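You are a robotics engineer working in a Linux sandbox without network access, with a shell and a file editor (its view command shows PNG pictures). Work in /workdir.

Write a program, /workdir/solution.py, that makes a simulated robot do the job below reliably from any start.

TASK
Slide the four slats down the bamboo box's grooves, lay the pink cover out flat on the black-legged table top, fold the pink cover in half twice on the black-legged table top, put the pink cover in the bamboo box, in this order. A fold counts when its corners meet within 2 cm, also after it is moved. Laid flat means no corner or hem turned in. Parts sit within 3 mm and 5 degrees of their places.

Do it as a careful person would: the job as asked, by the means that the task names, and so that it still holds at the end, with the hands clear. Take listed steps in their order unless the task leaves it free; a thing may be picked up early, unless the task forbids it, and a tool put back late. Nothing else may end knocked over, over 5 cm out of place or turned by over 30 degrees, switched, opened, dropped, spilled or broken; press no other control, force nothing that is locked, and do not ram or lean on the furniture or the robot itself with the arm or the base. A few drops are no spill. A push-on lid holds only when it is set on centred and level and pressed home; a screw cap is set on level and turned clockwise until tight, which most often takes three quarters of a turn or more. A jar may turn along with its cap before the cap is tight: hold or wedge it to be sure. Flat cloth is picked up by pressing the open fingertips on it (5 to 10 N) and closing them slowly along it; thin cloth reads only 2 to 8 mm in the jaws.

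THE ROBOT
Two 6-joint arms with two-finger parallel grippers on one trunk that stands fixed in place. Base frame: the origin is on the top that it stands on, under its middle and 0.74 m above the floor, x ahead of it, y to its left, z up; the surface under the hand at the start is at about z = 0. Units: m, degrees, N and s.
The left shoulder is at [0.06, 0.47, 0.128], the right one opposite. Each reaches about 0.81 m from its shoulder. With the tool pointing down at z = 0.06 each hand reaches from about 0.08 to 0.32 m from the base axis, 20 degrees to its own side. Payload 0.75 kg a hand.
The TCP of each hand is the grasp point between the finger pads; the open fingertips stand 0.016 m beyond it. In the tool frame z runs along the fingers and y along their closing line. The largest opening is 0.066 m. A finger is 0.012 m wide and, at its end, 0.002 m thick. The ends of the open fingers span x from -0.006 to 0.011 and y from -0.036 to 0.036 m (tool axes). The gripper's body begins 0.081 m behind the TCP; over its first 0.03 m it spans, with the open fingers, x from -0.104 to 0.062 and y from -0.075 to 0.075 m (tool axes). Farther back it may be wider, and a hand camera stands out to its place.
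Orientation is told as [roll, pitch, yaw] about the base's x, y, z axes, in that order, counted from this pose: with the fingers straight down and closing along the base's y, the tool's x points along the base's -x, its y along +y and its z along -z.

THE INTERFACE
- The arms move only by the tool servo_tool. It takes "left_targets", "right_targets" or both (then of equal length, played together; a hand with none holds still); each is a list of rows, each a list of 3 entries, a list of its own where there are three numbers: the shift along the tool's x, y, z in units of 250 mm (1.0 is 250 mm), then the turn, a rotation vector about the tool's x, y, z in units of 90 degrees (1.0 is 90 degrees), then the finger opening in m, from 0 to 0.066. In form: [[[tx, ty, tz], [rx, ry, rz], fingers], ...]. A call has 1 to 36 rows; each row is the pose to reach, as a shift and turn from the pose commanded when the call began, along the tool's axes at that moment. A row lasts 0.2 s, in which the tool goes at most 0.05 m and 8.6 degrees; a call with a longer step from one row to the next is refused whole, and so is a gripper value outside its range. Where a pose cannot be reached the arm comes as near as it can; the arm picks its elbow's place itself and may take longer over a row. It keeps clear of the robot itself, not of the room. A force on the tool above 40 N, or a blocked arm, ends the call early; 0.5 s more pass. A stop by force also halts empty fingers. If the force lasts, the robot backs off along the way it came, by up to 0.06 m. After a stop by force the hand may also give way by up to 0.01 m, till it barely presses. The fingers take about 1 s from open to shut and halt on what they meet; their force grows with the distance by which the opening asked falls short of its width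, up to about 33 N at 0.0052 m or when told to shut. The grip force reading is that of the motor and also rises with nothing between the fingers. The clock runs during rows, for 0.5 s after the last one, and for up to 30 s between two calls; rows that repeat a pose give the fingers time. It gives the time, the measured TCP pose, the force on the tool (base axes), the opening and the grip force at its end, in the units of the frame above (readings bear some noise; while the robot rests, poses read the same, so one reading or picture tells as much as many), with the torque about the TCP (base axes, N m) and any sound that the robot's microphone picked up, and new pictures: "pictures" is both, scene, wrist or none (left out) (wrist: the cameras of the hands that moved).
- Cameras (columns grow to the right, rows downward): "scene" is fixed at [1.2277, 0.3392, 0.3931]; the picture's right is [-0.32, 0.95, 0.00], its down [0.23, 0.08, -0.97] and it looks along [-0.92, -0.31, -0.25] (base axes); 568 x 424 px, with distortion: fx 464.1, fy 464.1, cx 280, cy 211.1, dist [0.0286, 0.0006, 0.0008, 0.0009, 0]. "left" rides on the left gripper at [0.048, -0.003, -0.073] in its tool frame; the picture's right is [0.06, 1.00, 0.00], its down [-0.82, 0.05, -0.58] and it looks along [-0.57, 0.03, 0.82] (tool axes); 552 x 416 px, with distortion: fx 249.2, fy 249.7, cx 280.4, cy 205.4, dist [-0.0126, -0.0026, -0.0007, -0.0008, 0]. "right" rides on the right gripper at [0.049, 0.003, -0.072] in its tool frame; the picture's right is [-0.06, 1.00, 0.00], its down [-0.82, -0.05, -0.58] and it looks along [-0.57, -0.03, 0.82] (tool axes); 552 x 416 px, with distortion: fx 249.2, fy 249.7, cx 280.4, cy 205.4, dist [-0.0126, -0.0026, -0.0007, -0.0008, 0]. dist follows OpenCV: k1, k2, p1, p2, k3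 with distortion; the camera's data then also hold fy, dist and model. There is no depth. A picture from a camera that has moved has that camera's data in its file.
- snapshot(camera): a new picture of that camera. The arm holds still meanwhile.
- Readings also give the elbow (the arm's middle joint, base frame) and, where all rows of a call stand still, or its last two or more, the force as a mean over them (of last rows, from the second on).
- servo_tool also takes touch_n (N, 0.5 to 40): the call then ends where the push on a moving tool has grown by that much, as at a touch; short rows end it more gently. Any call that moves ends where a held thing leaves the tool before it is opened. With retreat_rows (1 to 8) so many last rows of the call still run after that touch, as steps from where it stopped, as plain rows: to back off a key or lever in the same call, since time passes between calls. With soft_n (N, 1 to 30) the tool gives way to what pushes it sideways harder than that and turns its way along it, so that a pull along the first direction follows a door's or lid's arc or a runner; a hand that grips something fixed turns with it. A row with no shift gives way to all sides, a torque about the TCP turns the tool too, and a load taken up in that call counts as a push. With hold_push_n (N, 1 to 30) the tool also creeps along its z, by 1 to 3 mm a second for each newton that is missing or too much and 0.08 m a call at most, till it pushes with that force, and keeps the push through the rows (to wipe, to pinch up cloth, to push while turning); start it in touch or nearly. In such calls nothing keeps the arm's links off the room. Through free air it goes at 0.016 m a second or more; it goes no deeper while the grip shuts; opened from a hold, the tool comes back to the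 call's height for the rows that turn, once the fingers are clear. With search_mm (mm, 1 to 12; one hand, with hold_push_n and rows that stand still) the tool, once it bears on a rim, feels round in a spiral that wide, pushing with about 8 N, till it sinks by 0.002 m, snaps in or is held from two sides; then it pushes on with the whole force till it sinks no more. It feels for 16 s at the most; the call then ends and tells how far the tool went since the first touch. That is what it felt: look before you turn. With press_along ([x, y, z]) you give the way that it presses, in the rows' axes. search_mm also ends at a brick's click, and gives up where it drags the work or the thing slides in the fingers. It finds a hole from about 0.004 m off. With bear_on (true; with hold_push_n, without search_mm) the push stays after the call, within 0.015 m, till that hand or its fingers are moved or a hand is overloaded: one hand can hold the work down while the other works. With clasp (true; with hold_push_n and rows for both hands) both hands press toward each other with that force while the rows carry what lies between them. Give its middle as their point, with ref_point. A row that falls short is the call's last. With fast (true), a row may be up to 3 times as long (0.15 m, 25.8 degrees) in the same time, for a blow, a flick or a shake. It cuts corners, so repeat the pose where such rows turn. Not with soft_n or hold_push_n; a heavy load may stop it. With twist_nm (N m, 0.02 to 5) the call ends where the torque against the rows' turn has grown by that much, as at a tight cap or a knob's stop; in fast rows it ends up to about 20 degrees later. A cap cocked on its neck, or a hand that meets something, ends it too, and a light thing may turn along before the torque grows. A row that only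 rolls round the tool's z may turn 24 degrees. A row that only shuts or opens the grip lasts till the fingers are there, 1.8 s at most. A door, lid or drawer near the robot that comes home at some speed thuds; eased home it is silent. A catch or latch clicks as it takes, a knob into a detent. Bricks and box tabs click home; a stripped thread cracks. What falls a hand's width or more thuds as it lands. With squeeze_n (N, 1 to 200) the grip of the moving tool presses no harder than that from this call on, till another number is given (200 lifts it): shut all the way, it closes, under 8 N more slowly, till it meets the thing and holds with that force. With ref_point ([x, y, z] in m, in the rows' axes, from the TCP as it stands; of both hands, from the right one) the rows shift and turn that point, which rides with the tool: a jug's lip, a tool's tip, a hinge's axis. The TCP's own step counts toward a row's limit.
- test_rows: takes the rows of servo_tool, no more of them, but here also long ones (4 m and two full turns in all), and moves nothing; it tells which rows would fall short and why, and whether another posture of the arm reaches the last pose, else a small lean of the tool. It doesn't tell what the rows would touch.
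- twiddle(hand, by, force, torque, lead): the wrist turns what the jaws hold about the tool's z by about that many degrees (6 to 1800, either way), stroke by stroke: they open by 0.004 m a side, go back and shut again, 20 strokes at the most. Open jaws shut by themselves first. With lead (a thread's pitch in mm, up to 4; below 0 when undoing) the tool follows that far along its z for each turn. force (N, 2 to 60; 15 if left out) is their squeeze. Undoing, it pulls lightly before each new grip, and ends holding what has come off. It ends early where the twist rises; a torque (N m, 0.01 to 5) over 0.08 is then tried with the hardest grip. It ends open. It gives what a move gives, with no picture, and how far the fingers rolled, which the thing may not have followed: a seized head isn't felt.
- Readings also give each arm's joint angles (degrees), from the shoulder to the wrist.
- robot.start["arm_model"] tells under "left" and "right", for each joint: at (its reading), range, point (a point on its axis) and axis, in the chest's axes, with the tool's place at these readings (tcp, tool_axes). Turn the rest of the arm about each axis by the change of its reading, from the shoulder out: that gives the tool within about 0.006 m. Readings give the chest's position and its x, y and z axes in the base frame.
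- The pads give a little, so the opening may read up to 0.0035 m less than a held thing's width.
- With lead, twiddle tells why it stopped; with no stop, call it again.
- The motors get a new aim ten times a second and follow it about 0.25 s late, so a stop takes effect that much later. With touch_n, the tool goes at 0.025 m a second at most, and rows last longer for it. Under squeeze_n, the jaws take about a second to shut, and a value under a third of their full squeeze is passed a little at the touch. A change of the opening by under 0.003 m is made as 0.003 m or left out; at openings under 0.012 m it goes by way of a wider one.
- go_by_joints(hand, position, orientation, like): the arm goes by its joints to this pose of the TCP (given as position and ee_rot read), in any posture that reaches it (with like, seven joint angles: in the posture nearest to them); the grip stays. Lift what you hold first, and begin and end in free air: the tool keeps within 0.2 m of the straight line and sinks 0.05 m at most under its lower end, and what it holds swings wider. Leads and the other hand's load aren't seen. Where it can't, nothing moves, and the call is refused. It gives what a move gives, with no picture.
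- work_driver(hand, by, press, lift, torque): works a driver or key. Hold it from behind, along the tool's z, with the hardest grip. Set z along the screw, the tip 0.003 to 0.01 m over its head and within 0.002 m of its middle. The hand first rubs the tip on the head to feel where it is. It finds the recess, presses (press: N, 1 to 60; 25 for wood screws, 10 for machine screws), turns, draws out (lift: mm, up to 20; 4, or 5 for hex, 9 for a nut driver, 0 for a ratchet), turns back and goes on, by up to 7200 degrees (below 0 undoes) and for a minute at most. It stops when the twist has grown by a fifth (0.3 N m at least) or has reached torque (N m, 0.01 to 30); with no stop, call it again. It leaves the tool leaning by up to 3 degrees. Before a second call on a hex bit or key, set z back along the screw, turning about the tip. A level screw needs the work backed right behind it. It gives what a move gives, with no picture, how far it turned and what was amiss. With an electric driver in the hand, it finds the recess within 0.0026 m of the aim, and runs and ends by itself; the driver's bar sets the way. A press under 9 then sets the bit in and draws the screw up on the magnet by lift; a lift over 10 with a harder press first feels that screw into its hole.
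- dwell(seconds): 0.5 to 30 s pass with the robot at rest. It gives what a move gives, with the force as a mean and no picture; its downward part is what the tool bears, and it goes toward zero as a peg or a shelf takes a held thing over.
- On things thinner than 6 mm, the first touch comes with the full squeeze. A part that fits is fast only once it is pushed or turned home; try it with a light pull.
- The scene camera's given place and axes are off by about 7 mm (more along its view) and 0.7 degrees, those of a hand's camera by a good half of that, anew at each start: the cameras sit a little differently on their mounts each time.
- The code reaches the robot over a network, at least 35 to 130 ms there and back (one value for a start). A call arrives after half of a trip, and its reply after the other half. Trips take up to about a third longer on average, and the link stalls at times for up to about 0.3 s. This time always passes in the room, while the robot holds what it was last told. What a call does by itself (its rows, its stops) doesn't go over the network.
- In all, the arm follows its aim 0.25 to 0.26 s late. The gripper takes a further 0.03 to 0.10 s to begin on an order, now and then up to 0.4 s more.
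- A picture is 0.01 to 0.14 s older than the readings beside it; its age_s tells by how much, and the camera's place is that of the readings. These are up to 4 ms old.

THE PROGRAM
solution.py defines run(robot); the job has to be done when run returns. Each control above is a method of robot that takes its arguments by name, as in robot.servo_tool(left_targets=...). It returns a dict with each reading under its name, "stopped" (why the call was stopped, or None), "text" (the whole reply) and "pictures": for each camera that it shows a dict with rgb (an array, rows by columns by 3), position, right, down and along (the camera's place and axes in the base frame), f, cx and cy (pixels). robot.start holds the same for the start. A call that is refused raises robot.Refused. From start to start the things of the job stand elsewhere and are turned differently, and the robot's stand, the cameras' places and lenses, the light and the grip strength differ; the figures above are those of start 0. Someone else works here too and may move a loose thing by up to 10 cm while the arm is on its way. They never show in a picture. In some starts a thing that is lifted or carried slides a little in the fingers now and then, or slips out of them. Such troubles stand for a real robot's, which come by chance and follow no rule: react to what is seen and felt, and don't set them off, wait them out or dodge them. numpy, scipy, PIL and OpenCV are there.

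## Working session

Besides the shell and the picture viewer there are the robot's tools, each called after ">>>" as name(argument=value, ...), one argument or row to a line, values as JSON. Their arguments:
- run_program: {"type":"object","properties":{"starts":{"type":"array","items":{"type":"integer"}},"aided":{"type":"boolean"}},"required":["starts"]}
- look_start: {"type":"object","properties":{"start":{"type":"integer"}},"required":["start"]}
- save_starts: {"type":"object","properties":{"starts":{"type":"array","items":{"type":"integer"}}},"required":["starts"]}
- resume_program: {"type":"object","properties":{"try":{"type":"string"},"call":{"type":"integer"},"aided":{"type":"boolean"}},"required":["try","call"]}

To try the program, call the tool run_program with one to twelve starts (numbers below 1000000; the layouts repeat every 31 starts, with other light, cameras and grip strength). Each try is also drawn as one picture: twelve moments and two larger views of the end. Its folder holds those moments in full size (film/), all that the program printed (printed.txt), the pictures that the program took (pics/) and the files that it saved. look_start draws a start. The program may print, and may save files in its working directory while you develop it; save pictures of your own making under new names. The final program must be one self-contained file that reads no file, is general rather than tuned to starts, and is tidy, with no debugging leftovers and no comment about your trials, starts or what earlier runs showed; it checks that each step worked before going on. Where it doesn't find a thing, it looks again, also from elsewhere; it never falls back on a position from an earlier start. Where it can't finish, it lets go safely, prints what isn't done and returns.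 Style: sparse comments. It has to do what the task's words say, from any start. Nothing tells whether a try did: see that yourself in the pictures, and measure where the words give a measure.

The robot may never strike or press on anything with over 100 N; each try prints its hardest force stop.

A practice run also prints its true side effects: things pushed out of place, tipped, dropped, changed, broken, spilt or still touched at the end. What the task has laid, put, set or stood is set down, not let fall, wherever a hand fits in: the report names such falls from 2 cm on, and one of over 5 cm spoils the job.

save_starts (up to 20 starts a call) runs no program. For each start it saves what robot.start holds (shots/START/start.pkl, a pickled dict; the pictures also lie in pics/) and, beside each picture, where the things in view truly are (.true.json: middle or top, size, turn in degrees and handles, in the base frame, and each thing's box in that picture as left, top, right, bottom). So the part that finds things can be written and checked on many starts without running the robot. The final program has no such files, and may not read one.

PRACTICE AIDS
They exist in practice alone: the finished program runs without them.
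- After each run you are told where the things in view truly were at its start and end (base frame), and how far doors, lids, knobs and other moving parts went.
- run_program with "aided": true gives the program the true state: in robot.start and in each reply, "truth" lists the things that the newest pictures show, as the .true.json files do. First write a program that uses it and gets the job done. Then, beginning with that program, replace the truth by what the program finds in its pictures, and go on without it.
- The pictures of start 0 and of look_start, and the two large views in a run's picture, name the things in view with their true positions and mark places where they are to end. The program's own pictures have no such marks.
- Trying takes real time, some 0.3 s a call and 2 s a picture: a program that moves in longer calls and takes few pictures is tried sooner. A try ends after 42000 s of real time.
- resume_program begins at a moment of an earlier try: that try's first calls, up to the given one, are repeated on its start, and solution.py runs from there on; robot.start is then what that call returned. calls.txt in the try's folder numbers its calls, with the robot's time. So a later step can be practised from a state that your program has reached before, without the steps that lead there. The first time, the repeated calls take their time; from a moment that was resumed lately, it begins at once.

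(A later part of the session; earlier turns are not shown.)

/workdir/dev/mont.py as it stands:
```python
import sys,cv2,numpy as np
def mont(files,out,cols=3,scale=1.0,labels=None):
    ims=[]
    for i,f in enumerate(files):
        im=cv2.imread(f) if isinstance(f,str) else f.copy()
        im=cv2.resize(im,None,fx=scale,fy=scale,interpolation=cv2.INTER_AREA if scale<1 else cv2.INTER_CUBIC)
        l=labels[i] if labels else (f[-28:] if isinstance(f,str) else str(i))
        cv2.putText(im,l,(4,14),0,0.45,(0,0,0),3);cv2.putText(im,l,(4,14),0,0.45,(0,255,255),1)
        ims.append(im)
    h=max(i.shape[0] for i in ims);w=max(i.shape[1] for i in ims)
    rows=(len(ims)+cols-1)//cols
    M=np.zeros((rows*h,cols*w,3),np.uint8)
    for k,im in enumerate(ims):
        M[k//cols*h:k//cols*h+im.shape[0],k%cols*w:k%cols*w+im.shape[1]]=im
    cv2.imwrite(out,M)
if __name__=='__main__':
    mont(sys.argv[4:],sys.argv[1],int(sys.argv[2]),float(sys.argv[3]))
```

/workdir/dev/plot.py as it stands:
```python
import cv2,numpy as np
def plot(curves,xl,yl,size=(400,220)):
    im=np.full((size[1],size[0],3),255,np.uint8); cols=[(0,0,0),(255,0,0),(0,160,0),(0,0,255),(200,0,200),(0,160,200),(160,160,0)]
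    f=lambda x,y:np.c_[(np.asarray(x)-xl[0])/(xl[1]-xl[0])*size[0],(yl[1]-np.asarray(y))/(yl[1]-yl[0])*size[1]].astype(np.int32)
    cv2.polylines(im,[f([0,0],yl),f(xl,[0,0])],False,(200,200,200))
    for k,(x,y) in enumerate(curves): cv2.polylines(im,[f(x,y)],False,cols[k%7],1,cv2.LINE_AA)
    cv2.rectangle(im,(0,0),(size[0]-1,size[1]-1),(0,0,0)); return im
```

```bash
cd /workdir && cat src/40_slats.py src/90_main.py dev/hook.py dev/build.sh dev/ed.py dev/util.py
```

```text
# ---------------------------------------------------------------- the slats

class Slats:
    """One hand draws each slat from the rack and passes it to the other, which slides it into the box."""
    GIVE = tool((0.093, 0, 0.013), 0, 20)
    TAKE = tool((-0.016, 0, 0.012), 180, 4)
    AJAR = 0.03

    def __init__(self, rig, site):
        self.rig, self.site = rig, site
        self.giver, self.taker = site.nearest['rack'], site.nearest['box']
        self.held = None

    def holds(self, arm):
        return 0.0015 < arm.width < 0.009

    def draw_out(self):
        rig, site, arm = self.rig, self.site, self.giver
        rack = site.places['rack']
        yaw = wrap(heading(rack[:3, 0]), 180)
        rig.move({arm: vantage(rack[:3, 3], yaw, 10, 0.27)}, grip=OPEN, hold=2)
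        fit = site.sight(arm, 'rack')
        slot = min(site.slots, key=lambda k: arm.side * (fit.T @ slot_pose(k))[1, 3])
        slat = fit.T @ slot_pose(slot)
        if slat[0, 0] < 0:
            slat = slat @ turn(yaw=180)
        grasp = slat @ self.GIVE
        rig.move({arm: [shift(z=0.06) @ grasp, grasp]}, grip=self.AJAR, step=0.025)
        rig.settle({arm: grasp}, 0.0015)
        rig.grip({arm: 0.0})
        rig.move({arm: shift(z=0.075) @ grasp}, step=0.02)
        site.slots.remove(slot)

    def pass_over(self):
        rig, giver, taker = self.rig, self.giver, self.taker
        spot = shift(0.3, 0.07 * taker.side, 0.16) @ turn(yaw=90 * giver.side)
        rig.move({giver: [shift(0.3, 0.14 * giver.side, 0.16) @ turn(yaw=45 * giver.side) @ self.GIVE, spot @ self.GIVE]})
        rig.move({taker: spot @ turn(roll=30 * giver.side) @ vantage((0.02, 0, 0), 180, 35, 0.23)}, grip=OPEN, hold=2)
        view = rig.look(taker)
        guess = giver.pose @ inv(self.GIVE)
        A = adjoint(self.GIVE)
        fit = best_fit(view, slat_shape(view, guess), guess, spread(3, 1) + A @ spread((3, 0, 3), (0, 4, 0)) @ A.T, 0.85)
        given = inv(giver.pose) @ fit.T
        e = gap(guess, fit.T); log('pass', round(fit.score, 2), fit.count, r1(e[:3] * 1e3), np.round(np.degrees(e[3:]), 2)); show('pass', draw(fit))  #D
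        grasp = fit.T @ self.TAKE
        rig.move({taker: [grasp @ shift(z=-0.06), grasp]}, grip=self.AJAR, step=0.025)
        rig.settle({taker: grasp}, 0.0012)
        rig.grip({taker: 0.0})
        self.held = nudge(gap(taker.pose, giver.pose @ given @ self.TAKE) * [1, 0, 1, 0, 1, 0]) @ inv(self.TAKE)
        rig.grip({giver: self.AJAR})
        rig.move({giver: giver.goal @ shift(z=-0.06)})

    def check_grip(self):
        """Measures the slat's sideways place in the jaws with that hand's own camera."""
        view = self.rig.look(self.taker)
        T = view.hand @ self.held
        fit = Fit(view, slat_shape(view, T), T, spread((0.01, 1.5, 0.01), (0.01, 0.01, 0.7)))
        e = gap(view.hand @ self.held, fit.T); log('own', round(fit.score, 2), fit.count, r1(e[:3] * 1e3), np.round(np.degrees(e[3:]), 2)); show('own', draw(fit))  #D
        if fit.score > 0.5:
            self.held = inv(view.hand) @ fit.T

    def watch(self):
        """Measures the held slat against the box with the free hand's camera."""
        self.rig.look(self.taker)  #D
        box = self.site.sight(self.giver, 'box')
        seen = box.T @ inv(self.box) @ self.taker.pose
        pad = pose((inv(self.held) @ shift(z=0.008))[:3, 3])
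        shape = slat_shape(box.view, seen @ self.held, box.T)
        fits = [Fit(box.view, shape, seen @ self.held @ pad @ turn(pitch=a) @ inv(pad), spread((1.5, 1.2, 1.2), (0.5, 0.6, 0.3)), (3, 2, 2))
                for a in sorted(range(-8, 9), key=abs)]
        fit = max(fits, key=lambda f: f.score)
        e = gap(seen @ self.held, fit.T); log('watch', round(fit.score, 2), fit.count, r1(e[:3] * 1e3), np.round(np.degrees(e[3:]), 2)); show('watch', draw(fit))  #D
        E = self.box @ inv(box.T) @ fit.T; e = gap(self.seat, E); log('   est', r1(e[:3] * 1e3), r1(np.degrees(e[3:])), 'true', [(t['centre'], t['yaw'], t['tilt']) for t in truth('side slat') if t['centre'][1] < -0.2 and np.linalg.norm(np.subtract(t['centre'][:2], self.seat[:2, 3])) < 0.05], [t['centre'][:2] for t in truth('bamboo box')])  #D
        return self.held @ pad @ turn(pitch=math.degrees(gap(seen @ self.held, fit.T)[4])) @ inv(pad)

    def rehearse(self, side):
        """Sights the box from just above where the next slat goes, in the posture that will insert it."""
        arm, seat = self.taker, self.site.places['box'] @ wall_pose(side)
        flip = turn(yaw=180 * (seat[:3, 0] @ (seat[:3, 3] - arm.shoulder) > 0))
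        self.rig.move({arm: seat @ flip @ vantage((0.02, 0, 0), 180, 10, 0.26)}, grip=OPEN, hold=2)
        self.box = self.site.sight(arm, 'box').T
        self.seat = self.box @ wall_pose(side) @ flip

    def post_watcher(self):
        middle, wall = self.box[:3, 3], self.seat[:3, 3]
        for share in (0.45, 0.3, 0.15, 0):
            eye = middle + [share * (middle - wall)[0], 0.34 * self.giver.side, 0]
            yaw = heading(0.3 * middle + 0.7 * wall - eye)
            T = shift(eye[0], eye[1]) @ turn(yaw=yaw) @ tool((0.085, 0, 0.17), 0, -52)
            if self.giver.margin(T) > 12:
                break
        self.rig.move({self.giver: T}, grip=OPEN, hold=3)

    def ends(self):
        """Heights of the held slat's lower corners above the ledge in the grooves' mouths."""
        corners = carry(inv(self.box) @ self.taker.pose @ self.held, np.array([(1, 0, -1), (-1, 0, -1)]) * SLAT / 2)
        return corners[:, 2] - LEDGE

    def jiggle(self, goal, toward, count=24):
        """Lowers the slat to goal while it shakes sideways and leans toward one end."""
        start, path = gap(self.seat, self.taker.pose @ self.held) * [0, 0, 1, 0, 1, 0], []
        for k in range(1, count + 1):
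            swing, fade = math.sin(2 * math.pi * k / 8), min(1, (count - k) / 3)
            shake = fade * np.array([0.0015 * toward, 0.002 * swing, 0, 0, 0, -0.01 * toward * swing])
            path.append(self.seat @ nudge(start + (goal - start) * k / count + shake) @ inv(self.held))
        self.rig.move({self.taker: path}, trust=0)

    def insert(self, side):
        rig, site, arm = self.rig, self.site, self.taker
        ledge = LEDGE - FLOOR

        def at(height, along=0.0, tilt=0.0):
            return self.seat @ nudge([along, 0, height, 0, tilt, 0]) @ inv(self.held)

        rig.move({arm: [at(0.12), at(0.068)]})
        self.post_watcher()
        self.check_grip()
        self.watch()
        above = at(ledge + 0.008, -0.0005, 0.025)
        rig.move({arm: above}, hold=1)
        rig.settle({arm: above}, 0.0007, 0.12)
        rig.move({arm: at(ledge + 0.003, -0.0005, 0.025)}, step=0.003, trust=0)
        self.jiggle(np.array([0, 0, ledge - 0.002, 0, 0.025, 0]), -0.5, 16)
        for _ in range(4):
            self.held = self.watch()
            ends = self.ends()
            log('   ends', r1(ends * 1e3))  #D
            if ends.max() < -0.003:
                break
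            self.jiggle(np.array([0, 0, ledge - 0.006, 0, 0, 0]), np.clip((ends[1] - ends[0]) / 0.003, -1, 1))
        rig.move({arm: [at(ledge - 0.008), at(-0.004)]}, step=0.005, trust=0)
        self.watch()
        rig.grip({arm: self.AJAR})
        rig.move({arm: at(0.12)})
        site.walls.append(side)

    def run(self):
        box = self.site.places['box']
        for side in sorted(range(4), key=lambda k: self.giver.side * (box @ wall_pose(k))[1, 3]):
            self.draw_out()
            self.rehearse(side)
            self.pass_over()
            self.insert(side)


def run(robot):
    rig = Rig(robot)
    site = Site(rig)
    site.survey()
    Slats(rig, site).run()
import pickle as _pk, time as _tm
_LOG = []; _DBG = []
def r1(v): return [round(float(x), 1) for x in np.ravel(v)]
def log(*a):
    _DBG.append(' '.join(str(x) for x in a))
def show(name, im):
    cv2.imwrite(f'd_{len(_LOG):03d}_{name}.png', im)
def draw(fit, k=1):
    v = fit.view
    im = cv2.resize(v.rgb[..., ::-1], None, fx=k, fy=k, interpolation=cv2.INTER_CUBIC)
    ok = fit.shape.visible(carry(inv(fit.T), v.T[:3, 3]))
    for u in v.pixels(carry(fit.T, fit.shape.P[ok])): cv2.circle(im, tuple(int(round(x)) for x in (u + .5) * k - .5), 0 if k < 3 else 1, (255, 255, 0), -1)
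    return im
def truth(name):
    for kind, kw, rep in _LOG[::-1]:
        t = [x for x in rep.get('truth', []) if x['name'] == name and 'top' not in x]
        if t or rep.get('pictures'): return t
    return []
class _Rec:
    def __init__(s, robot):
        s.r = robot; s.start = robot.start; s.Refused = robot.Refused; _LOG.append(('start', {}, dict(robot.start)))
    def __getattr__(s, n):
        def f(**kw):
            rep = getattr(s.r, n)(**kw); _LOG.append((n, kw, dict(rep)))
            if n == 'snapshot': log('  snap', len(_LOG) - 1, kw['camera'])
            return rep
        return f
_run = run
def run(robot):
    t0 = _tm.time()
    try: _run(_Rec(robot))
    except Exception:
        import traceback; log(traceback.format_exc()); print(traceback.format_exc()[-600:])
    finally:
        log('real time', round(_tm.time() - t0), 'cpu', round(_tm.process_time()))
        open('dbg.txt', 'w').write('\n'.join(_DBG) + '\n')
        for n, kw, rep in _LOG:
            if rep.get('pictures'): rep['pictures'] = {c: dict(p, rgb=cv2.imencode('.png', np.asarray(p['rgb']))[1]) for c, p in rep['pictures'].items()}
        _pk.dump(_LOG, open('log.pkl', 'wb'))
#!/bin/bash
# build.sh [final | extra.py]
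cd /workdir
if [ "$1" = final ]; then cat src/*.py | grep -v '#D$' > solution.py
else cat src/*.py $1 dev/hook.py > solution.py; fi
python3 -m py_compile solution.py; cat src/*.py dev/hook.py > dev/lib.py
def sub(p,*pairs):
    p='/workdir/src/'+p; s=open(p).read()
    for a,b in pairs:
        assert s.count(a)==1,(a,s.count(a))
        s=s.replace(a,b)
    open(p,'w').write(s)
import sys; sys.path.insert(0,'/workdir/dev')
from lib import *
import lib, pickle, json, glob, time
from mont import mont
np.set_printoptions(precision=4, suppress=True, linewidth=170)
def load(d):
    L=pickle.load(open(f'/workdir/runs/{d}/log.pkl','rb'))
    for e in L:
        for p in (e[-1].get('pictures') or {}).values():
            if p['rgb'].ndim<3: p['rgb']=cv2.imdecode(p['rgb'],1)
    return L
def mkview(arm,pic):
    return View(pic,arm)
```

```bash
cd /workdir && ls runs | tail -8; ls runs/011_start1 | head -80 | tr '\n' ' '; grep -n -E 'pass|own|watch|est |ends|STOP' runs/011_start1/dbg.txt | cut -c1-230 | head -70; cat dev/t14.py; cat dev/t8.py | head -40
```

```text
010_start1
010_start15
010_start2
010_start9
011_start1
011_start15
011_start2
011_start9
calls.txt d_006_rack.png d_007_box.png d_009_rack.png d_010_box.png d_012_rack.png d_013_box.png d_015_rack.png d_016_box.png d_018_box.png d_020_rack.png d_021_box.png d_023_rack.png d_024_box.png d_027_rack.png d_029_rack.png d_031_rack.png d_034_box.png d_036_box.png d_038_box.png d_041_rack.png d_046_box.png d_049_pass.png d_057_own.png d_059_box.png d_059_watch.png d_066_box.png d_066_watch.png d_069_box.png d_069_watch.png d_072_box.png d_072_watch.png d_076_rack.png d_082_box.png d_086_pass.png d_097_own.png d_099_box.png d_099_watch.png d_110_box.png d_110_watch.png d_113_box.png d_113_watch.png d_116_box.png d_116_watch.png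 d_119_box.png d_119_watch.png d_123_box.png d_123_watch.png d_127_rack.png d_136_box.png d_140_pass.png d_150_own.png d_152_box.png d_152_watch.png d_159_box.png d_159_watch.png d_162_box.png d_162_watch.png d_165_box.png d_165_watch.png d_169_rack.png d_175_box.png d_178_pass.png d_190_own.png d_192_box.png d_192_watch.png d_201_box.png d_201_watch.png d_204_box.png d_204_watch.png d_207_box.png d_207_watch.png dbg.txt film film.png log.pkl pics printed.txt solution.py 77:pass 0.89 194 [-2.3, 0.5, 1.7] [1.21 0.04 0.32]
86:own 0.84 64 [0.0, -0.7, -0.0] [ 0.   -0.    0.48]
90:watch 0.96 194 [0.2, 1.0, -0.2] [ 0.04 -0.18  0.01]
91:   est [5.0, -0.2, 63.2] [-0.2, -0.7, 0.4] true [([0.3, -0.524, 0.098], -180.0, 1)] [[0.305, -0.4]]
100:watch 0.92 187 [0.5, 1.1, 0.2] [ 0.07  0.04 -0.01]
101:   est [-0.6, 0.3, 47.5] [-0.1, 1.5, -0.1] true [([0.306, -0.525, 0.083], -180.0, 1)] [[0.305, -0.4]]
102:   ends [-6.7, -0.6]
107:watch 0.95 187 [-0.0, 0.9, -0.6] [0.06 0.16 0.05]
108:   est [-0.4, 1.3, 44.4] [0.0, -0.0, -0.0] true [([0.305, -0.526, 0.08], 180.0, 0)] [[0.305, -0.401]]
109:   ends [-5.9, -6.1]
114:watch 0.95 99 [-0.0, 0.1, -0.2] [0.05 0.04 0.01]
115:   est [-0.8, 0.1, -0.6] [0.2, -0.4, 0.1] true [([0.306, -0.525, 0.035], -180.0, 0)] [[0.305, -0.401]]
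132:pass 0.77 194 [-2.4, 1.7, 1.3] [ 0.83 -0.74  0.04]
144:own 0.77 65 [0.0, -0.5, -0.0] [ 0.   -0.    0.47]
148:watch 0.47 194 [0.1, 0.9, 1.4] [ 0.03 -2.03  0.14]
149:   est [0.8, -2.3, 63.1] [-0.6, -2.3, 0.5] true [([0.428, -0.401, 0.099], -90.0, 1)] [[0.305, -0.401]]
162:watch 0.54 193 [0.4, 0.9, 1.0] [ 0.05 -0.56  0.22]
163:   est [-0.4, 1.0, 56.0] [0.7, 1.1, 0.0] true [([0.431, -0.4, 0.092], -90.0, 2)] [[0.305, -0.401]]
164:   ends [1.9, 6.3]
169:watch 0.58 187 [0.6, 0.8, 1.6] [ 0.02 -1.2   0.11]
170:   est [-0.4, 3.0, 53.0] [0.8, -1.0, 0.1] true [([0.433, -0.4, 0.088], -90.0, 1)] [[0.305, -0.401]]
171:   ends [2.9, -1.3]
176:watch 0.66 186 [0.7, 0.9, 0.8] [0.17 0.25 0.12]
177:   est [-1.5, 2.1, 51.3] [1.0, 0.6, -0.1] true [([0.432, -0.399, 0.087], -90.0, 1)] [[0.305, -0.401]]
178:   ends [-1.9, 0.7]
183:watch 0.6 186 [0.7, 0.9, 0.9] [ 0.12 -0.59  0.18]
184:   est [-0.1, 3.1, 52.0] [0.9, -0.5, 0.2] true [([0.433, -0.4, 0.088], -90.0, 1)] [[0.305, -0.401]]
185:   ends [1.2, -0.7]
191:watch 0.47 152 [-0.1, 0.7, 0.6] [0.03 1.85 0.04]
192:   est [-1.3, 1.9, 3.4] [1.0, 2.2, 0.2] true [([0.431, -0.401, 0.071], -90.0, 2)] [[0.307, -0.4]]
212:pass 0.92 194 [-3.0, 0.6, -0.6] [ 1.24 -0.46  0.07]
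223:own 0.97 63 [0.0, -0.6, -0.0] [0.   0.   0.48]
227:watch 0.82 194 [-0.1, -1.0, 0.3] [ 0.    0.27 -0.2 ]
228:   est [2.4, 0.2, 61.1] [-0.0, 0.2, 0.4] true [([0.183, -0.402, 0.096], -90.0, 0)] [[0.307, -0.4]]
237:watch 0.78 185 [0.0, -0.6, 0.3] [ 0.02  1.22 -0.19]
238:   est [-0.2, -2.3, 48.7] [-0.3, 2.7, 0.2] true [([0.18, -0.399, 0.084], -90.0, 2)] [[0.306, -0.4]]
239:   ends [-8.5, 2.6]
244:watch 0.75 179 [0.7, 0.0, 0.9] [ 0.08  0.41 -0.25]
245:   est [0.8, -1.0, 46.1] [-0.1, 0.2, 0.0] true [([0.181, -0.4, 0.081], -90.0, 1)] [[0.306, -0.4]]
246:   ends [-6.4, -5.5]
248:  STOP ["right hand out of reach, approached as far as the arm can: row 9 (row 9: the arm would meet the robot's body; short by 0.005 m and 0.0 degrees)"]
252:watch 0.85 155 [-0.0, -1.7, 1.8] [-0.04 -0.27 -0.1 ]
253:   est [0.0, -3.2, 10.9] [-0.2, -0.2, 0.3] true [([0.181, -0.4, 0.045], -90.0, 0)] [[0.306, -0.4]]
269:pass 0.87 194 [-4.0, 0.9, 3.2] [ 1.3  -0.34  0.12]
282:own 0.91 64 [0.0, -0.6, -0.0] [0.  0.  0.4]
287:watch 0.56 194 [2.2, 0.6, 1.4] [-0.06  0.9  -0.13]
288:   est [2.6, -0.2, 63.9] [0.2, 0.5, 0.7] true [([0.303, -0.275, 0.099], -179.0, 0)] [[0.306, -0.4]]
300:watch 0.52 190 [2.4, 0.6, 1.2] [ 0.05 -0.17 -0.13]
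301:   est [1.0, -0.2, 51.2] [-0.1, 1.7, -0.1] true [([0.305, -0.275, 0.087], 180.0, 1)] [[0.306, -0.4]]
302:   ends [-4.5, 2.7]
307:watch 0.49 187 [1.9, 0.3, 1.0] [ 0.01 -0.25 -0.08]
308:   est [-0.3, -0.5, 47.9] [0.1, 0.0, 0.1] true [([0.305, -0.275, 0.084], -180.0, 1)] [[0.305, -0.4]]
309:   ends [-4.1, -4.0]
314:watch 0.76 75 [-0.0, -0.5, -0.9] [ 0.03  0.2  -0.03]
315:   est [-1.2, -0.9, -2.2] [-0.0, 0.4, 0.3] true [([0.305, -0.275, 0.035], -180.0, 0)] [[0.305, -0.4]]
from util import *
from plot import plot
import re
def pivot(view,held):
    pad=pose((inv(held)@shift(z=.008))[:3,3])
    ang=np.arange(-10,10.01,.1); sc=[]
    P=np.array([[(-SLAT[0]/2+d,y,SLAT[2]/2) for y in np.linspace(-.0018,.0018,5)] for d in (-.003,-.0015,.0015,.003)])
    for a in ang:
        uv=view.pixels(carry(view.hand@held@pad@turn(pitch=a)@inv(pad),P))
        c=sample(view.image,uv).mean(1); o,i=c[:2].mean(0),c[2:].mean(0)
        sc.append(np.linalg.norm(o-i)/((o+i).mean()/2+15)*view.inside(uv,1).all())
    return ang,np.array(sc)
C=[[] for _ in range(16)]
for si,s in enumerate((1,2,15,9)):
    L=load(f'011_start{s}'); arms=[Arm(n,L[0][2]) for n in ('left','right')]; cal,places=pickle.load(open(f'cal_010_{s}.pkl','rb'))
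    for a,c in zip(arms,cal): a.offsets,a.base,a.mount=c
    l,r=arms
    lines=open(f'/workdir/runs/011_start{s}/dbg.txt').read().split('\n'); w=-1
    for k,t in enumerate(lines):
        if t.startswith('  snap'):
            i=int(t.split()[1]); j=max(j for j in range(i) if L[j][0]!='snapshot'); [a.update(L[j][2]) for a in arms]
            if 'right' in t: v=View(L[i][2]['pictures']['right'],r)
        if t.startswith('pass'):
            g=l.pose@inv(Slats.GIVE); given=inv(l.pose)@best_fit(v,slat_shape(v,g),g,spread(3,2)).T; j=i+1
            while L[j][1]['right_targets'][-1][2]>0: j+=1
            [a.update(L[j][2]) for a in arms]; held=nudge(gap(r.pose,l.pose@given@Slats.TAKE)*[1,0,1,0,1,0])@inv(Slats.TAKE)
        if t.startswith('own'):
            w+=1; T=v.hand@held; held=inv(v.hand)@Fit(v,slat_shape(v,T),T,spread((0.01, 1.5, 0.01), (0.01, 0.01, 0.7))).T; print('\n',s,w,end=': ')
        if t.startswith('   est'):
            a,sc=pivot(v,held); C[si*4+w].append((a,sc)); pad=pose((inv(held)@shift(z=.008))[:3,3])
            S=v.hand@held@pad@turn(pitch=a[sc.argmax()])@inv(pad); m=re.search(r'true \[\(\[.*?, .*?, (.*?)\], .*?, (\d+)\)',t)
            print('%.1f> %.0f/%.1f'%(a[sc.argmax()],S[2,3]*1e3,-np.degrees(np.arcsin(S[2,0]))),'(%.0f/%s)'%(float(m[1])*1e3,m[2]),end=' | ')
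mont([plot(c,(-10,10),(0,2)) for c in C],"/tmp/m.png",4,1)
from util import *
# replay the survey offline from a log
class Replay:
    def __init__(s,L): s.L=L; s.i=1; s.start=L[0][2]; s.last=s.start
    def servo_tool(s,**kw): return dict(s.last,stopped=None,text='')
    def snapshot(s,camera):
        while s.L[s.i][0]!='snapshot': s.last=s.L[s.i][2]; s.i+=1
        s.i+=1; assert s.L[s.i-1][1]['camera']==camera; return s.L[s.i-1][2]
if __name__=='__main__':
    lib.show=lambda *a:None
    rig=Rig(Replay(load('008_start1'))); site=Site(rig); site.survey()
    print('\n'.join(l for l in lib._DBG if l[0]!=' '))
```

```bash
cd /workdir && python3 dev/mont.py /tmp/m.png 3 1 runs/011_start1/d_086_pass.png runs/011_start1/d_097_own.png runs/011_start1/d_099_watch.png runs/011_start1/d_049_pass.png runs/011_start1/d_057_own.png runs/011_start1/d_059_watch.png; sed -n 128,149p runs/011_start1/dbg.txt | cut -c1-200
```

```text
  move 124.5 15 None ('l', [296.4, 24.6, 176.2], [-3.6, 1.6, 3.2], [0.3, -0.0, 0.3], 0.005, [-2.6, 5.5, -2.1])
  move 129.7 23 None ('r', [380.5, -161.8, 266.9], [1.2, -0.8, 1.0], [-0.4, -0.2, -0.1], 0.0659, [-3.7, -1.5, -1.5])
  move 131.6 7 None ('r', [370.3, -98.7, 278.9], [1.9, 0.4, 0.4], [-0.3, -0.1, 0.1], 0.0659, [-3.7, -2.7, -2.3])
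  snap 85 right
pass 0.77 194 [-2.4, 1.7, 1.3] [ 0.83 -0.74  0.04]
  move 134.4 10 None ('r', [297.2, -91.6, 178.3], [1.4, -2.2, 0.6], [-0.0, -0.2, -0.2], 0.0301, [0.2, 0.0, 1.9])
  move 135.3 2 None ('r', [294.0, -88.9, 175.2], [-1.8, 0.5, -2.5], [0.2, -0.1, 0.1], 0.0301, [-0.6, 0.1, 1.0])
  move 136.3 2 None ('r', [295.8, -88.5, 177.8], [-0.0, 0.9, 0.2], [0.0, 0.1, 0.1], 0.0301, [-1.3, -2.1, -1.7])
  move 137.5 1 None ('r', [296.6, -88.7, 177.8], [0.8, 0.6, 0.1], [-0.2, 0.0, 0.2], 0.0051, [1.0, -0.8, 0.3])
  move 138.7 1 None ('l', [296.9, 21.1, 177.3], [-3.1, -1.9, 4.3], [0.7, 0.3, 0.4], 0.0301, [-1.3, 1.1, 0.2])
  move 139.6 2 None ('l', [299.7, 43.8, 228.8], [-0.3, 0.3, -0.6], [0.1, 0.0, -0.1], 0.0301, [-2.0, 0.6, -2.7])
  move 144.8 23 None ('r', [415.0, -357.0, 163.7], [0.0, -0.0, -4.0], [0.1, 0.6, -0.1], 0.005, [-4.9, -1.6, 0.3])
  move 146.3 5 None ('r', [428.7, -391.7, 110.3], [-1.8, 0.2, -4.1], [-0.4, 0.3, 0.1], 0.005, [0.7, 0.3, 0.5])
  move 151.4 23 None ('l', [284.0, -136.2, 176.4], [1.0, -0.4, 3.9], [-0.1, -0.1, 0.0], 0.0659, [-1.3, 7.2, -1.5])
  move 152.8 4 None ('l', [283.1, -144.1, 174.4], [0.9, -0.6, 4.4], [-0.1, -0.3, 0.2], 0.0659, [-1.7, 5.8, -0.7])
  snap 96 right
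own 0.77 65 [0.0, -0.5, -0.0] [ 0.   -0.    0.47]
  snap 97 right
  snap 98 left
sight left box 0.78 913 0.78 [1.4, 0.8, 0.3] [ 0.11 -0.41  0.24]
watch 0.47 194 [0.1, 0.9, 1.4] [ 0.03 -2.03  0.14]
   est [0.8, -2.3, 63.1] [-0.6, -2.3, 0.5] true [([0.428, -0.401, 0.099], -90.0, 1)] [[0.305, -0.401]]
```

View /tmp/m.png

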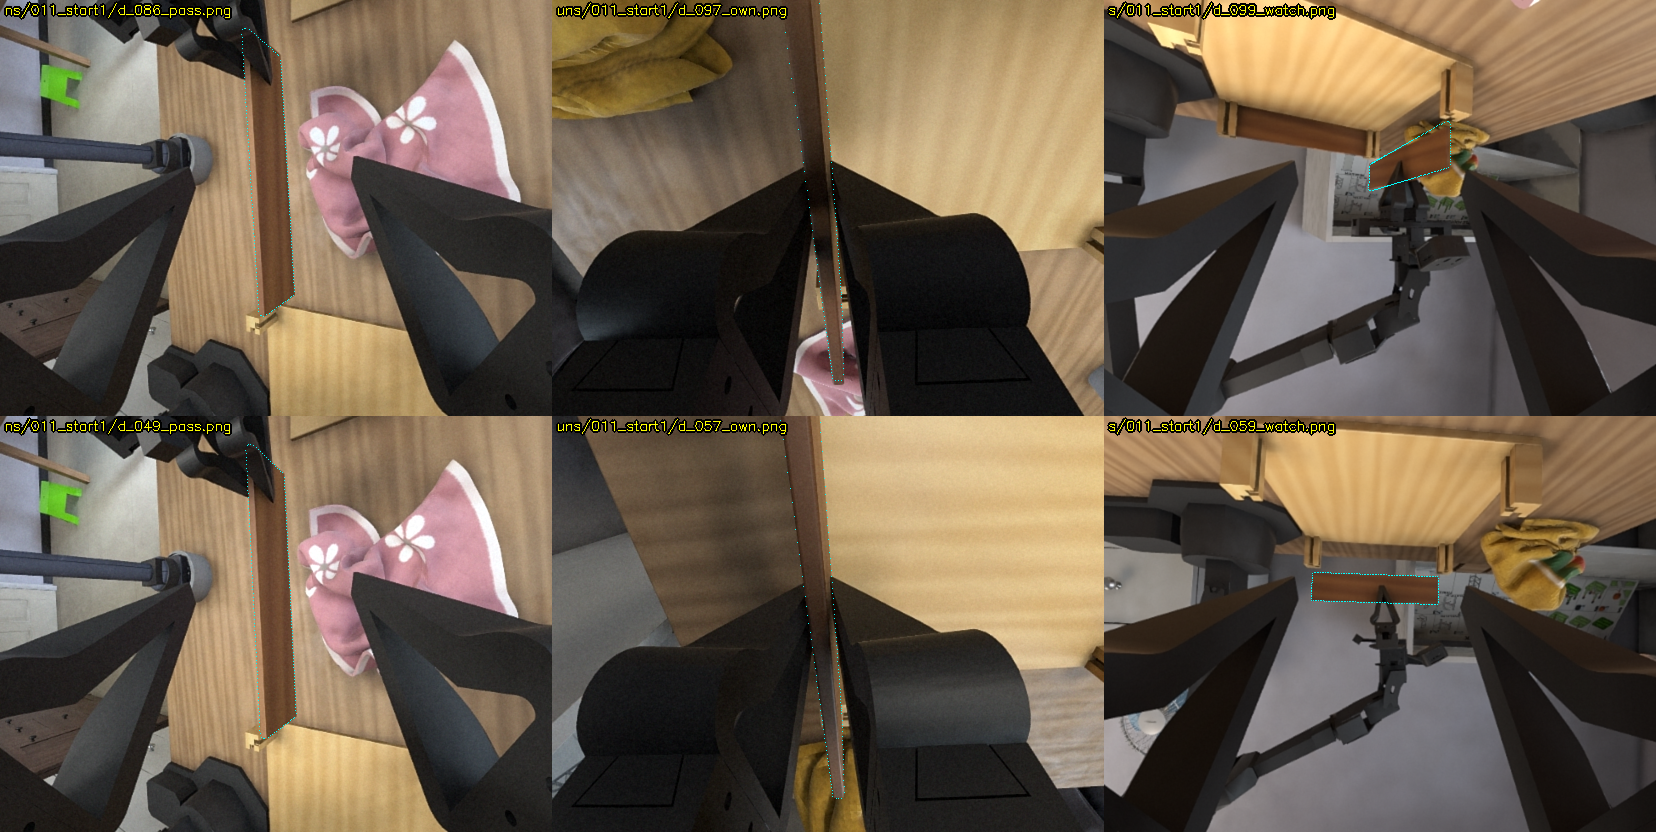

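```bash
cd /workdir/dev && python3 t14.py; echo; for s in 15 9; do grep -E '^pass|^own|^watch|est |ends|STOP' ../runs/011_start$s/dbg.txt | cut -c1-150 | awk '/^pass/{print;n=0;next} n<3{print;n++}' ; done
```

```text
 1 0: -0.6> 98/-0.7 (98/1) | -0.3> 82/1.7 (83/1) | -0.2> 79/0.1 (80/0) | 1.6> 34/1.5 (35/0) | 
 1 1: 2.5> 93/2.6 (99/1) | 2.5> 86/4.6 (92/2) | 2.2> 83/3.4 (88/1) | 1.5> 82/4.1 (87/1) | 1.0> 82/3.1 (88/1) | -0.8> 34/2.1 (71/2) | 
 1 2: 0.4> 95/0.5 (96/0) | 1.1> 82/2.7 (84/2) | 2.5> 79/1.4 (81/1) | 2.5> 43/1.1 (45/0) | 
 1 3: 0.5> 98/0.6 (99/0) | -0.9> 86/1.6 (87/1) | 1.2> 82/2.2 (84/1) | 0.6> 34/1.8 (35/0) | 
 2 0: 0.2> 100/-0.3 (101/1) | -0.0> 86/1.3 (86/1) | 1.5> 81/2.1 (82/2) | 1.7> 82/0.9 (82/1) | 2.6> 34/1.5 (35/0) | 
 2 1: 0.4> 100/0.4 (100/0) | 0.3> 83/1.6 (83/1) | -6.8> 48/-5.0 (69/8) | 
 2 2: -0.3> 97/-0.9 (97/2) | 1.2> 83/2.8 (84/2) | 5.3> 79/5.2 (80/4) | 7.6> 79/3.7 (80/4) | 5.6> 81/-1.8 (81/4) | 5.7> 37/-4.5 (62/14) | 
 2 3: 0.5> 100/0.3 (99/0) | -0.8> 87/1.1 (87/1) | -1.1> 86/0.2 (85/0) | 1.7> 80/3.0 (80/3) | 3.4> 81/1.9 (81/0) | 3.3> 35/1.3 (35/0) | 
 15 0: 0.8> 97/0.7 (98/0) | 0.8> 83/2.8 (85/2) | 1.4> 82/1.5 (83/1) | 2.2> 81/1.5 (83/1) | 2.2> 81/0.4 (82/0) | 1.8> 34/0.4 (35/0) | 
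 15 1: 3.0> 93/2.0 (99/1) | 4.8> 77/5.6 (83/2) | -1.1> 76/-3.7 (80/4) | -10.0> 79/-17.6 (80/4) | -5.9> 79/-18.3 (81/2) | 1.8> 49/-14.1 (69/8) | 
 15 2: 0.1> 96/-0.4 (97/1) | 0.9> 84/2.6 (84/2) | 1.6> 80/0.4 (81/1) | 2.8> 35/1.4 (36/1) | 
 15 3: 0.7> 96/0.5 (97/0) | 0.2> 82/2.0 (83/1) | 0.4> 79/1.3 (80/1) | 1.6> 34/1.7 (35/0) | 
 9 0: -1.1> 98/-1.8 (93/1) | -4.1> 91/-1.7 (87/1) | -2.9> 79/-1.5 (75/1) | -2.7> 79/-3.0 (74/1) | -1.3> 38/-0.7 (35/0) | 
 9 1: -0.1> 99/-0.7 (99/1) | -0.7> 86/1.1 (87/1) | 0.7> 84/2.0 (87/1) | 2.7> 77/2.8 (80/1) | 3.0> 34/1.9 (37/0) | 
 9 2: 0.6> 100/-0.1 (101/1) | 1.5> 82/3.0 (84/2) | 4.7> 77/4.0 (79/3) | 9.0> 77/4.9 (79/3) | 9.6> 77/2.3 (79/2) | 6.0> 34/-3.9 (35/0) | 
 9 3: -0.4> 101/0.1 (101/0) | -1.1> 87/0.9 (86/1) | 0.4> 81/2.1 (81/0) | -0.3> 35/1.3 (35/0) | 
pass 0.88 194 [1.7, 1.8, -1.2] [ 1.1  -1.19 -0.11]
own 0.85 62 [0.0, -1.1, -0.0] [ 0.   -0.    0.07]
watch 0.99 194 [1.7, 1.0, 0.1] [ 0.05  0.93 -0.03]
   est [5.6, -2.4, 62.8] [0.1, 0.5, -0.4] true [([0.3, -0.522, 0.098], 179.0, 0)] [[0.305, -0.4]]
pass 0.89 194 [0.3, 1.0, 2.8] [1.   0.13 0.33]
own 0.54 61 [0.0, -0.0, -0.0] [ 0.   -0.    0.52]
watch 0.7 194 [-0.5, 0.8, 0.6] [ 0.11  0.63 -0.12]
   est [1.3, -3.4, 64.4] [-0.5, 0.2, 0.2] true [([0.425, -0.401, 0.099], -90.0, 1)] [[0.305, -0.401]]
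pass 0.92 194 [-1.4, 1.3, 2.4] [0.98 0.3  0.23]
own 0.93 61 [0.0, -1.1, -0.0] [0.   0.   0.04]
watch 0.84 194 [-0.8, -0.6, -0.4] [ 0.06  0.52 -0.14]
   est [2.5, -0.6, 61.4] [-0.3, -0.3, -0.2] true [([0.18, -0.402, 0.097], -91.0, 1)] [[0.304, -0.401]]
pass 0.91 194 [-1.3, 1.4, 1.5] [ 1.33 -0.24  0.15]
own 0.79 63 [-0.0, -1.1, -0.0] [ 0.    0.   -0.11]
watch 0.52 194 [0.6, -0.1, 0.3] [ 0.14 -0.87  0.01]
   est [4.2, 0.0, 62.5] [0.4, -1.3, -0.4] true [([0.303, -0.276, 0.097], 179.0, 0)] [[0.306, -0.401]]
pass 0.86 194 [-0.0, 0.8, 0.7] [ 0.63 -0.07 -0.14]
own 0.54 78 [0.0, -0.7, 0.0] [0.   0.   0.04]
watch 0.79 194 [-0.9, -0.2, -5.1] [-0.    1.88  0.03]
   est [2.2, 0.5, 58.8] [-0.2, 1.4, -0.4] true [([0.303, -0.526, 0.093], 179.0, 1)] [[0.305, -0.4]]
pass 0.83 194 [-0.4, 0.7, 1.4] [ 0.47 -0.21 -0.25]
own 0.91 77 [-0.0, -0.9, -0.0] [ 0.   -0.   -0.15]
watch 0.78 185 [-0.9, -0.2, -0.4] [ 0.14 -0.18 -0.12]
   est [0.3, -2.7, 64.2] [0.2, -0.7, -0.5] true [([0.179, -0.4, 0.099], -90.0, 1)] [[0.306, -0.4]]
pass 0.91 194 [-2.7, 0.4, 1.1] [ 0.88 -0.32 -0.25]
own 0.87 76 [-0.0, -0.9, -0.0] [ 0.    0.   -0.16]
watch 0.65 194 [-0.0, 1.5, 1.0] [ 0.16 -0.15  0.09]
   est [2.7, -4.7, 66.3] [-0.5, -0.8, -0.4] true [([0.426, -0.401, 0.101], -90.0, 1)] [[0.307, -0.4]]
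pass 0.91 194 [-2.2, 0.8, 0.2] [ 0.86 -0.33 -0.15]
own 0.97 78 [-0.0, -0.9, -0.0] [ 0.   -0.   -0.16]
watch 0.82 186 [0.3, 0.1, 1.7] [ 0.24 -0.67 -0.1 ]
   est [2.0, -2.4, 67.6] [0.2, -0.6, -0.6] true [([0.305, -0.272, 0.101], 180.0, 0)] [[0.307, -0.4]]
```

```bash
cd /workdir && sed -n 150,194p runs/011_start1/dbg.txt | grep -E 'move|est' | cut -c1-150; echo; awk '/^pass/{n++} n==2' runs/011_start15/dbg.txt | grep -E 'move.*\(.r|est' | sed -n 6,26p | cut -c1-150
```

```text
  move 154.1 2 None ('r', [431.1, -391.1, 102.9], [-0.0, 0.7, -2.8], [-0.1, 0.0, -0.1], 0.005, [0.3, -0.3, 1.3])
  move 155.1 2 None ('r', [430.1, -391.7, 102.8], [-1.0, 0.1, -2.9], [-0.4, -0.1, -0.1], 0.005, [-1.4, -0.9, 0.0])
  move 156.0 2 None ('r', [431.7, -393.1, 104.3], [0.6, -1.4, -1.4], [-0.1, 0.3, 0.4], 0.005, [-0.6, -0.2, -0.5])
  move 156.9 2 None ('r', [431.3, -390.6, 104.5], [0.2, 1.1, -1.2], [-0.2, -0.0, -0.3], 0.005, [3.0, 0.7, 0.1])
  move 157.9 2 None ('r', [431.3, -390.9, 105.1], [0.2, 0.8, -0.6], [-0.1, 0.1, -0.1], 0.005, [2.9, 1.3, 0.1])
  move 158.8 2 None ('r', [431.2, -393.1, 106.6], [0.1, -1.3, 0.9], [0.1, -0.1, 0.2], 0.005, [3.8, 1.1, 0.6])
  move 159.7 2 None ('r', [431.4, -392.2, 105.8], [0.3, -0.4, 0.1], [0.4, 0.1, -0.1], 0.005, [2.4, 0.0, 0.5])
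  move 160.7 2 None ('r', [429.7, -390.9, 104.6], [-1.4, 0.8, 3.9], [0.1, -0.2, -0.0], 0.005, [0.3, 0.0, 1.5])
  move 164.4 16 None ('r', [431.1, -391.4, 101.7], [0.0, 0.8, 6.0], [0.7, -0.2, 0.2], 0.005, [-3.7, 0.1, -0.4])
   est [-0.4, 1.0, 56.0] [0.7, 1.1, 0.0] true [([0.431, -0.4, 0.092], -90.0, 2)] [[0.305, -0.401]]
  move 170.0 24 None ('r', [433.2, -391.1, 97.9], [2.1, 0.9, 6.5], [0.8, -0.2, 0.1], 0.005, [-3.2, -0.7, -0.6])
   est [-0.4, 3.0, 53.0] [0.8, -1.0, 0.1] true [([0.433, -0.4, 0.088], -90.0, 1)] [[0.305, -0.401]]
  move 175.6 24 None ('r', [432.2, -390.1, 96.9], [1.1, 2.1, 5.6], [0.8, -0.4, 0.2], 0.005, [-4.9, 0.0, -0.4])
   est [-1.5, 2.1, 51.3] [1.0, 0.6, -0.1] true [([0.432, -0.399, 0.087], -90.0, 1)] [[0.305, -0.401]]
  move 181.2 24 None ('r', [433.2, -391.4, 97.5], [2.1, 0.8, 6.1], [0.8, -0.1, 0.0], 0.005, [-3.7, -1.0, -0.4])
   est [-0.1, 3.1, 52.0] [0.9, -0.5, 0.2] true [([0.433, -0.4, 0.088], -90.0, 1)] [[0.305, -0.401]]
  move 186.8 24 None ('r', [431.6, -391.4, 96.3], [0.5, 0.9, 5.0], [0.5, -0.5, 0.3], 0.005, [-6.0, -1.1, -0.7])
  move 189.6 11 None ('r', [432.1, -391.1, 49.3], [1.0, 1.2, 6.9], [1.0, -0.3, -0.1], 0.0034, [3.6, -0.5, 1.5])
   est [-1.3, 1.9, 3.4] [1.0, 2.2, 0.2] true [([0.431, -0.401, 0.071], -90.0, 2)] [[0.307, -0.4]]
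  move 190.9 1 None ('r', [431.2, -391.2, 47.4], [0.1, 1.2, 5.0], [0.7, -0.2, -0.1], 0.0302, [-0.4, 0.0, 1.1])
  move 192.3 4 None ('r', [431.3, -393.1, 169.8], [0.2, -0.9, 3.4], [0.8, -0.3, 0.0], 0.0302, [-0.3, 0.1, -2.7])

  move 175.4 1 None ('r', [300.9, -84.1, 182.1], [0.5, 1.3, 1.7], [-0.2, 0.8, -0.1], 0.0049, [3.7, 3.9, -0.1])
  move 182.9 23 None ('r', [407.8, -355.8, 167.9], [-3.0, -1.5, -2.0], [-0.0, 0.3, -0.1], 0.0049, [-0.5, -0.2, -0.3])
  move 184.5 5 None ('r', [421.8, -390.2, 114.6], [-3.4, -0.6, -1.8], [-0.5, 0.3, -0.2], 0.0049, [1.8, 1.0, 1.3])
   est [1.3, -3.4, 64.4] [-0.5, 0.2, 0.2] true [([0.425, -0.401, 0.099], -90.0, 1)] [[0.305, -0.401]]
  move 192.7 2 None ('r', [423.5, -389.3, 105.9], [-1.8, 0.1, -1.8], [-0.4, 0.1, 0.1], 0.0049, [0.7, 1.3, 0.8])
  move 193.8 2 None ('r', [424.6, -390.2, 105.8], [-0.7, -0.8, -2.0], [-0.1, 0.1, 0.1], 0.0049, [-1.7, 0.9, -0.1])
  move 194.8 2 None ('r', [425.6, -390.0, 107.1], [0.3, -0.6, -0.7], [0.0, -0.0, -0.2], 0.0049, [-1.0, -1.0, -0.2])
  move 195.8 2 None ('r', [425.7, -389.8, 107.5], [0.4, -0.4, -0.3], [0.1, -0.0, -0.2], 0.0049, [0.1, -0.1, 0.1])
  move 196.8 2 None ('r', [423.9, -389.4, 101.0], [-1.4, 0.1, -1.8], [-0.2, 0.1, 0.2], 0.0049, [-0.8, -0.1, 3.1])
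  move 200.7 16 None ('r', [426.3, -389.3, 96.6], [1.0, 0.7, -1.2], [-0.0, 0.1, -0.0], 0.0049, [-4.1, -1.4, -0.7])
   est [-1.3, 2.1, 48.4] [0.1, 3.2, -0.0] true [([0.431, -0.399, 0.083], -90.0, 2)] [[0.305, -0.401]]
  move 206.5 24 None ('r', [425.1, -390.5, 93.0], [-0.1, -1.1, -0.5], [-0.5, 0.2, -0.3], 0.0049, [-4.2, -2.2, 0.3])
   est [0.4, 0.9, 44.5] [-0.5, 4.9, 0.2] true [([0.429, -0.4, 0.08], -90.0, 4)] [[0.305, -0.401]]
  move 212.3 24 None ('r', [425.5, -389.1, 92.9], [0.2, -0.4, -0.4], [-0.5, -0.0, -0.1], 0.0049, [-4.0, -1.5, 0.5])
   est [-0.1, 1.3, 44.9] [-0.4, 4.8, -0.0] true [([0.43, -0.4, 0.08], -90.0, 4)] [[0.305, -0.401]]
  move 218.2 24 None ('r', [425.5, -389.2, 92.2], [0.3, -1.1, -0.9], [-0.6, 0.2, -0.3], 0.0049, [-4.5, -3.3, 1.1])
   est [0.7, 1.6, 45.0] [-0.6, 3.3, 0.2] true [([0.43, -0.401, 0.081], -90.0, 2)] [[0.304, -0.401]]
  move 224.0 24 None ('r', [425.1, -389.0, 91.3], [-0.2, -1.4, -1.7], [-0.4, 0.0, -0.0], 0.0049, [-3.7, -2.5, 0.1])
  move 226.8 11 None ('r', [425.5, -388.8, 63.6], [0.4, -1.0, 19.6], [1.2, 0.2, 0.6], 0.0052, [-13.1, -0.9, 31.2])
   est [1.3, -0.9, 13.8] [1.3, 0.4, 0.0] true [([0.43, -0.403, 0.069], -90.0, 8)] [[0.304, -0.401]]
  move 229.5 1 None ('r', [425.6, -388.7, 63.9], [0.5, -0.9, 19.9], [1.4, 0.1, 0.4], 0.0299, [1.4, 0.6, 0.3])
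```

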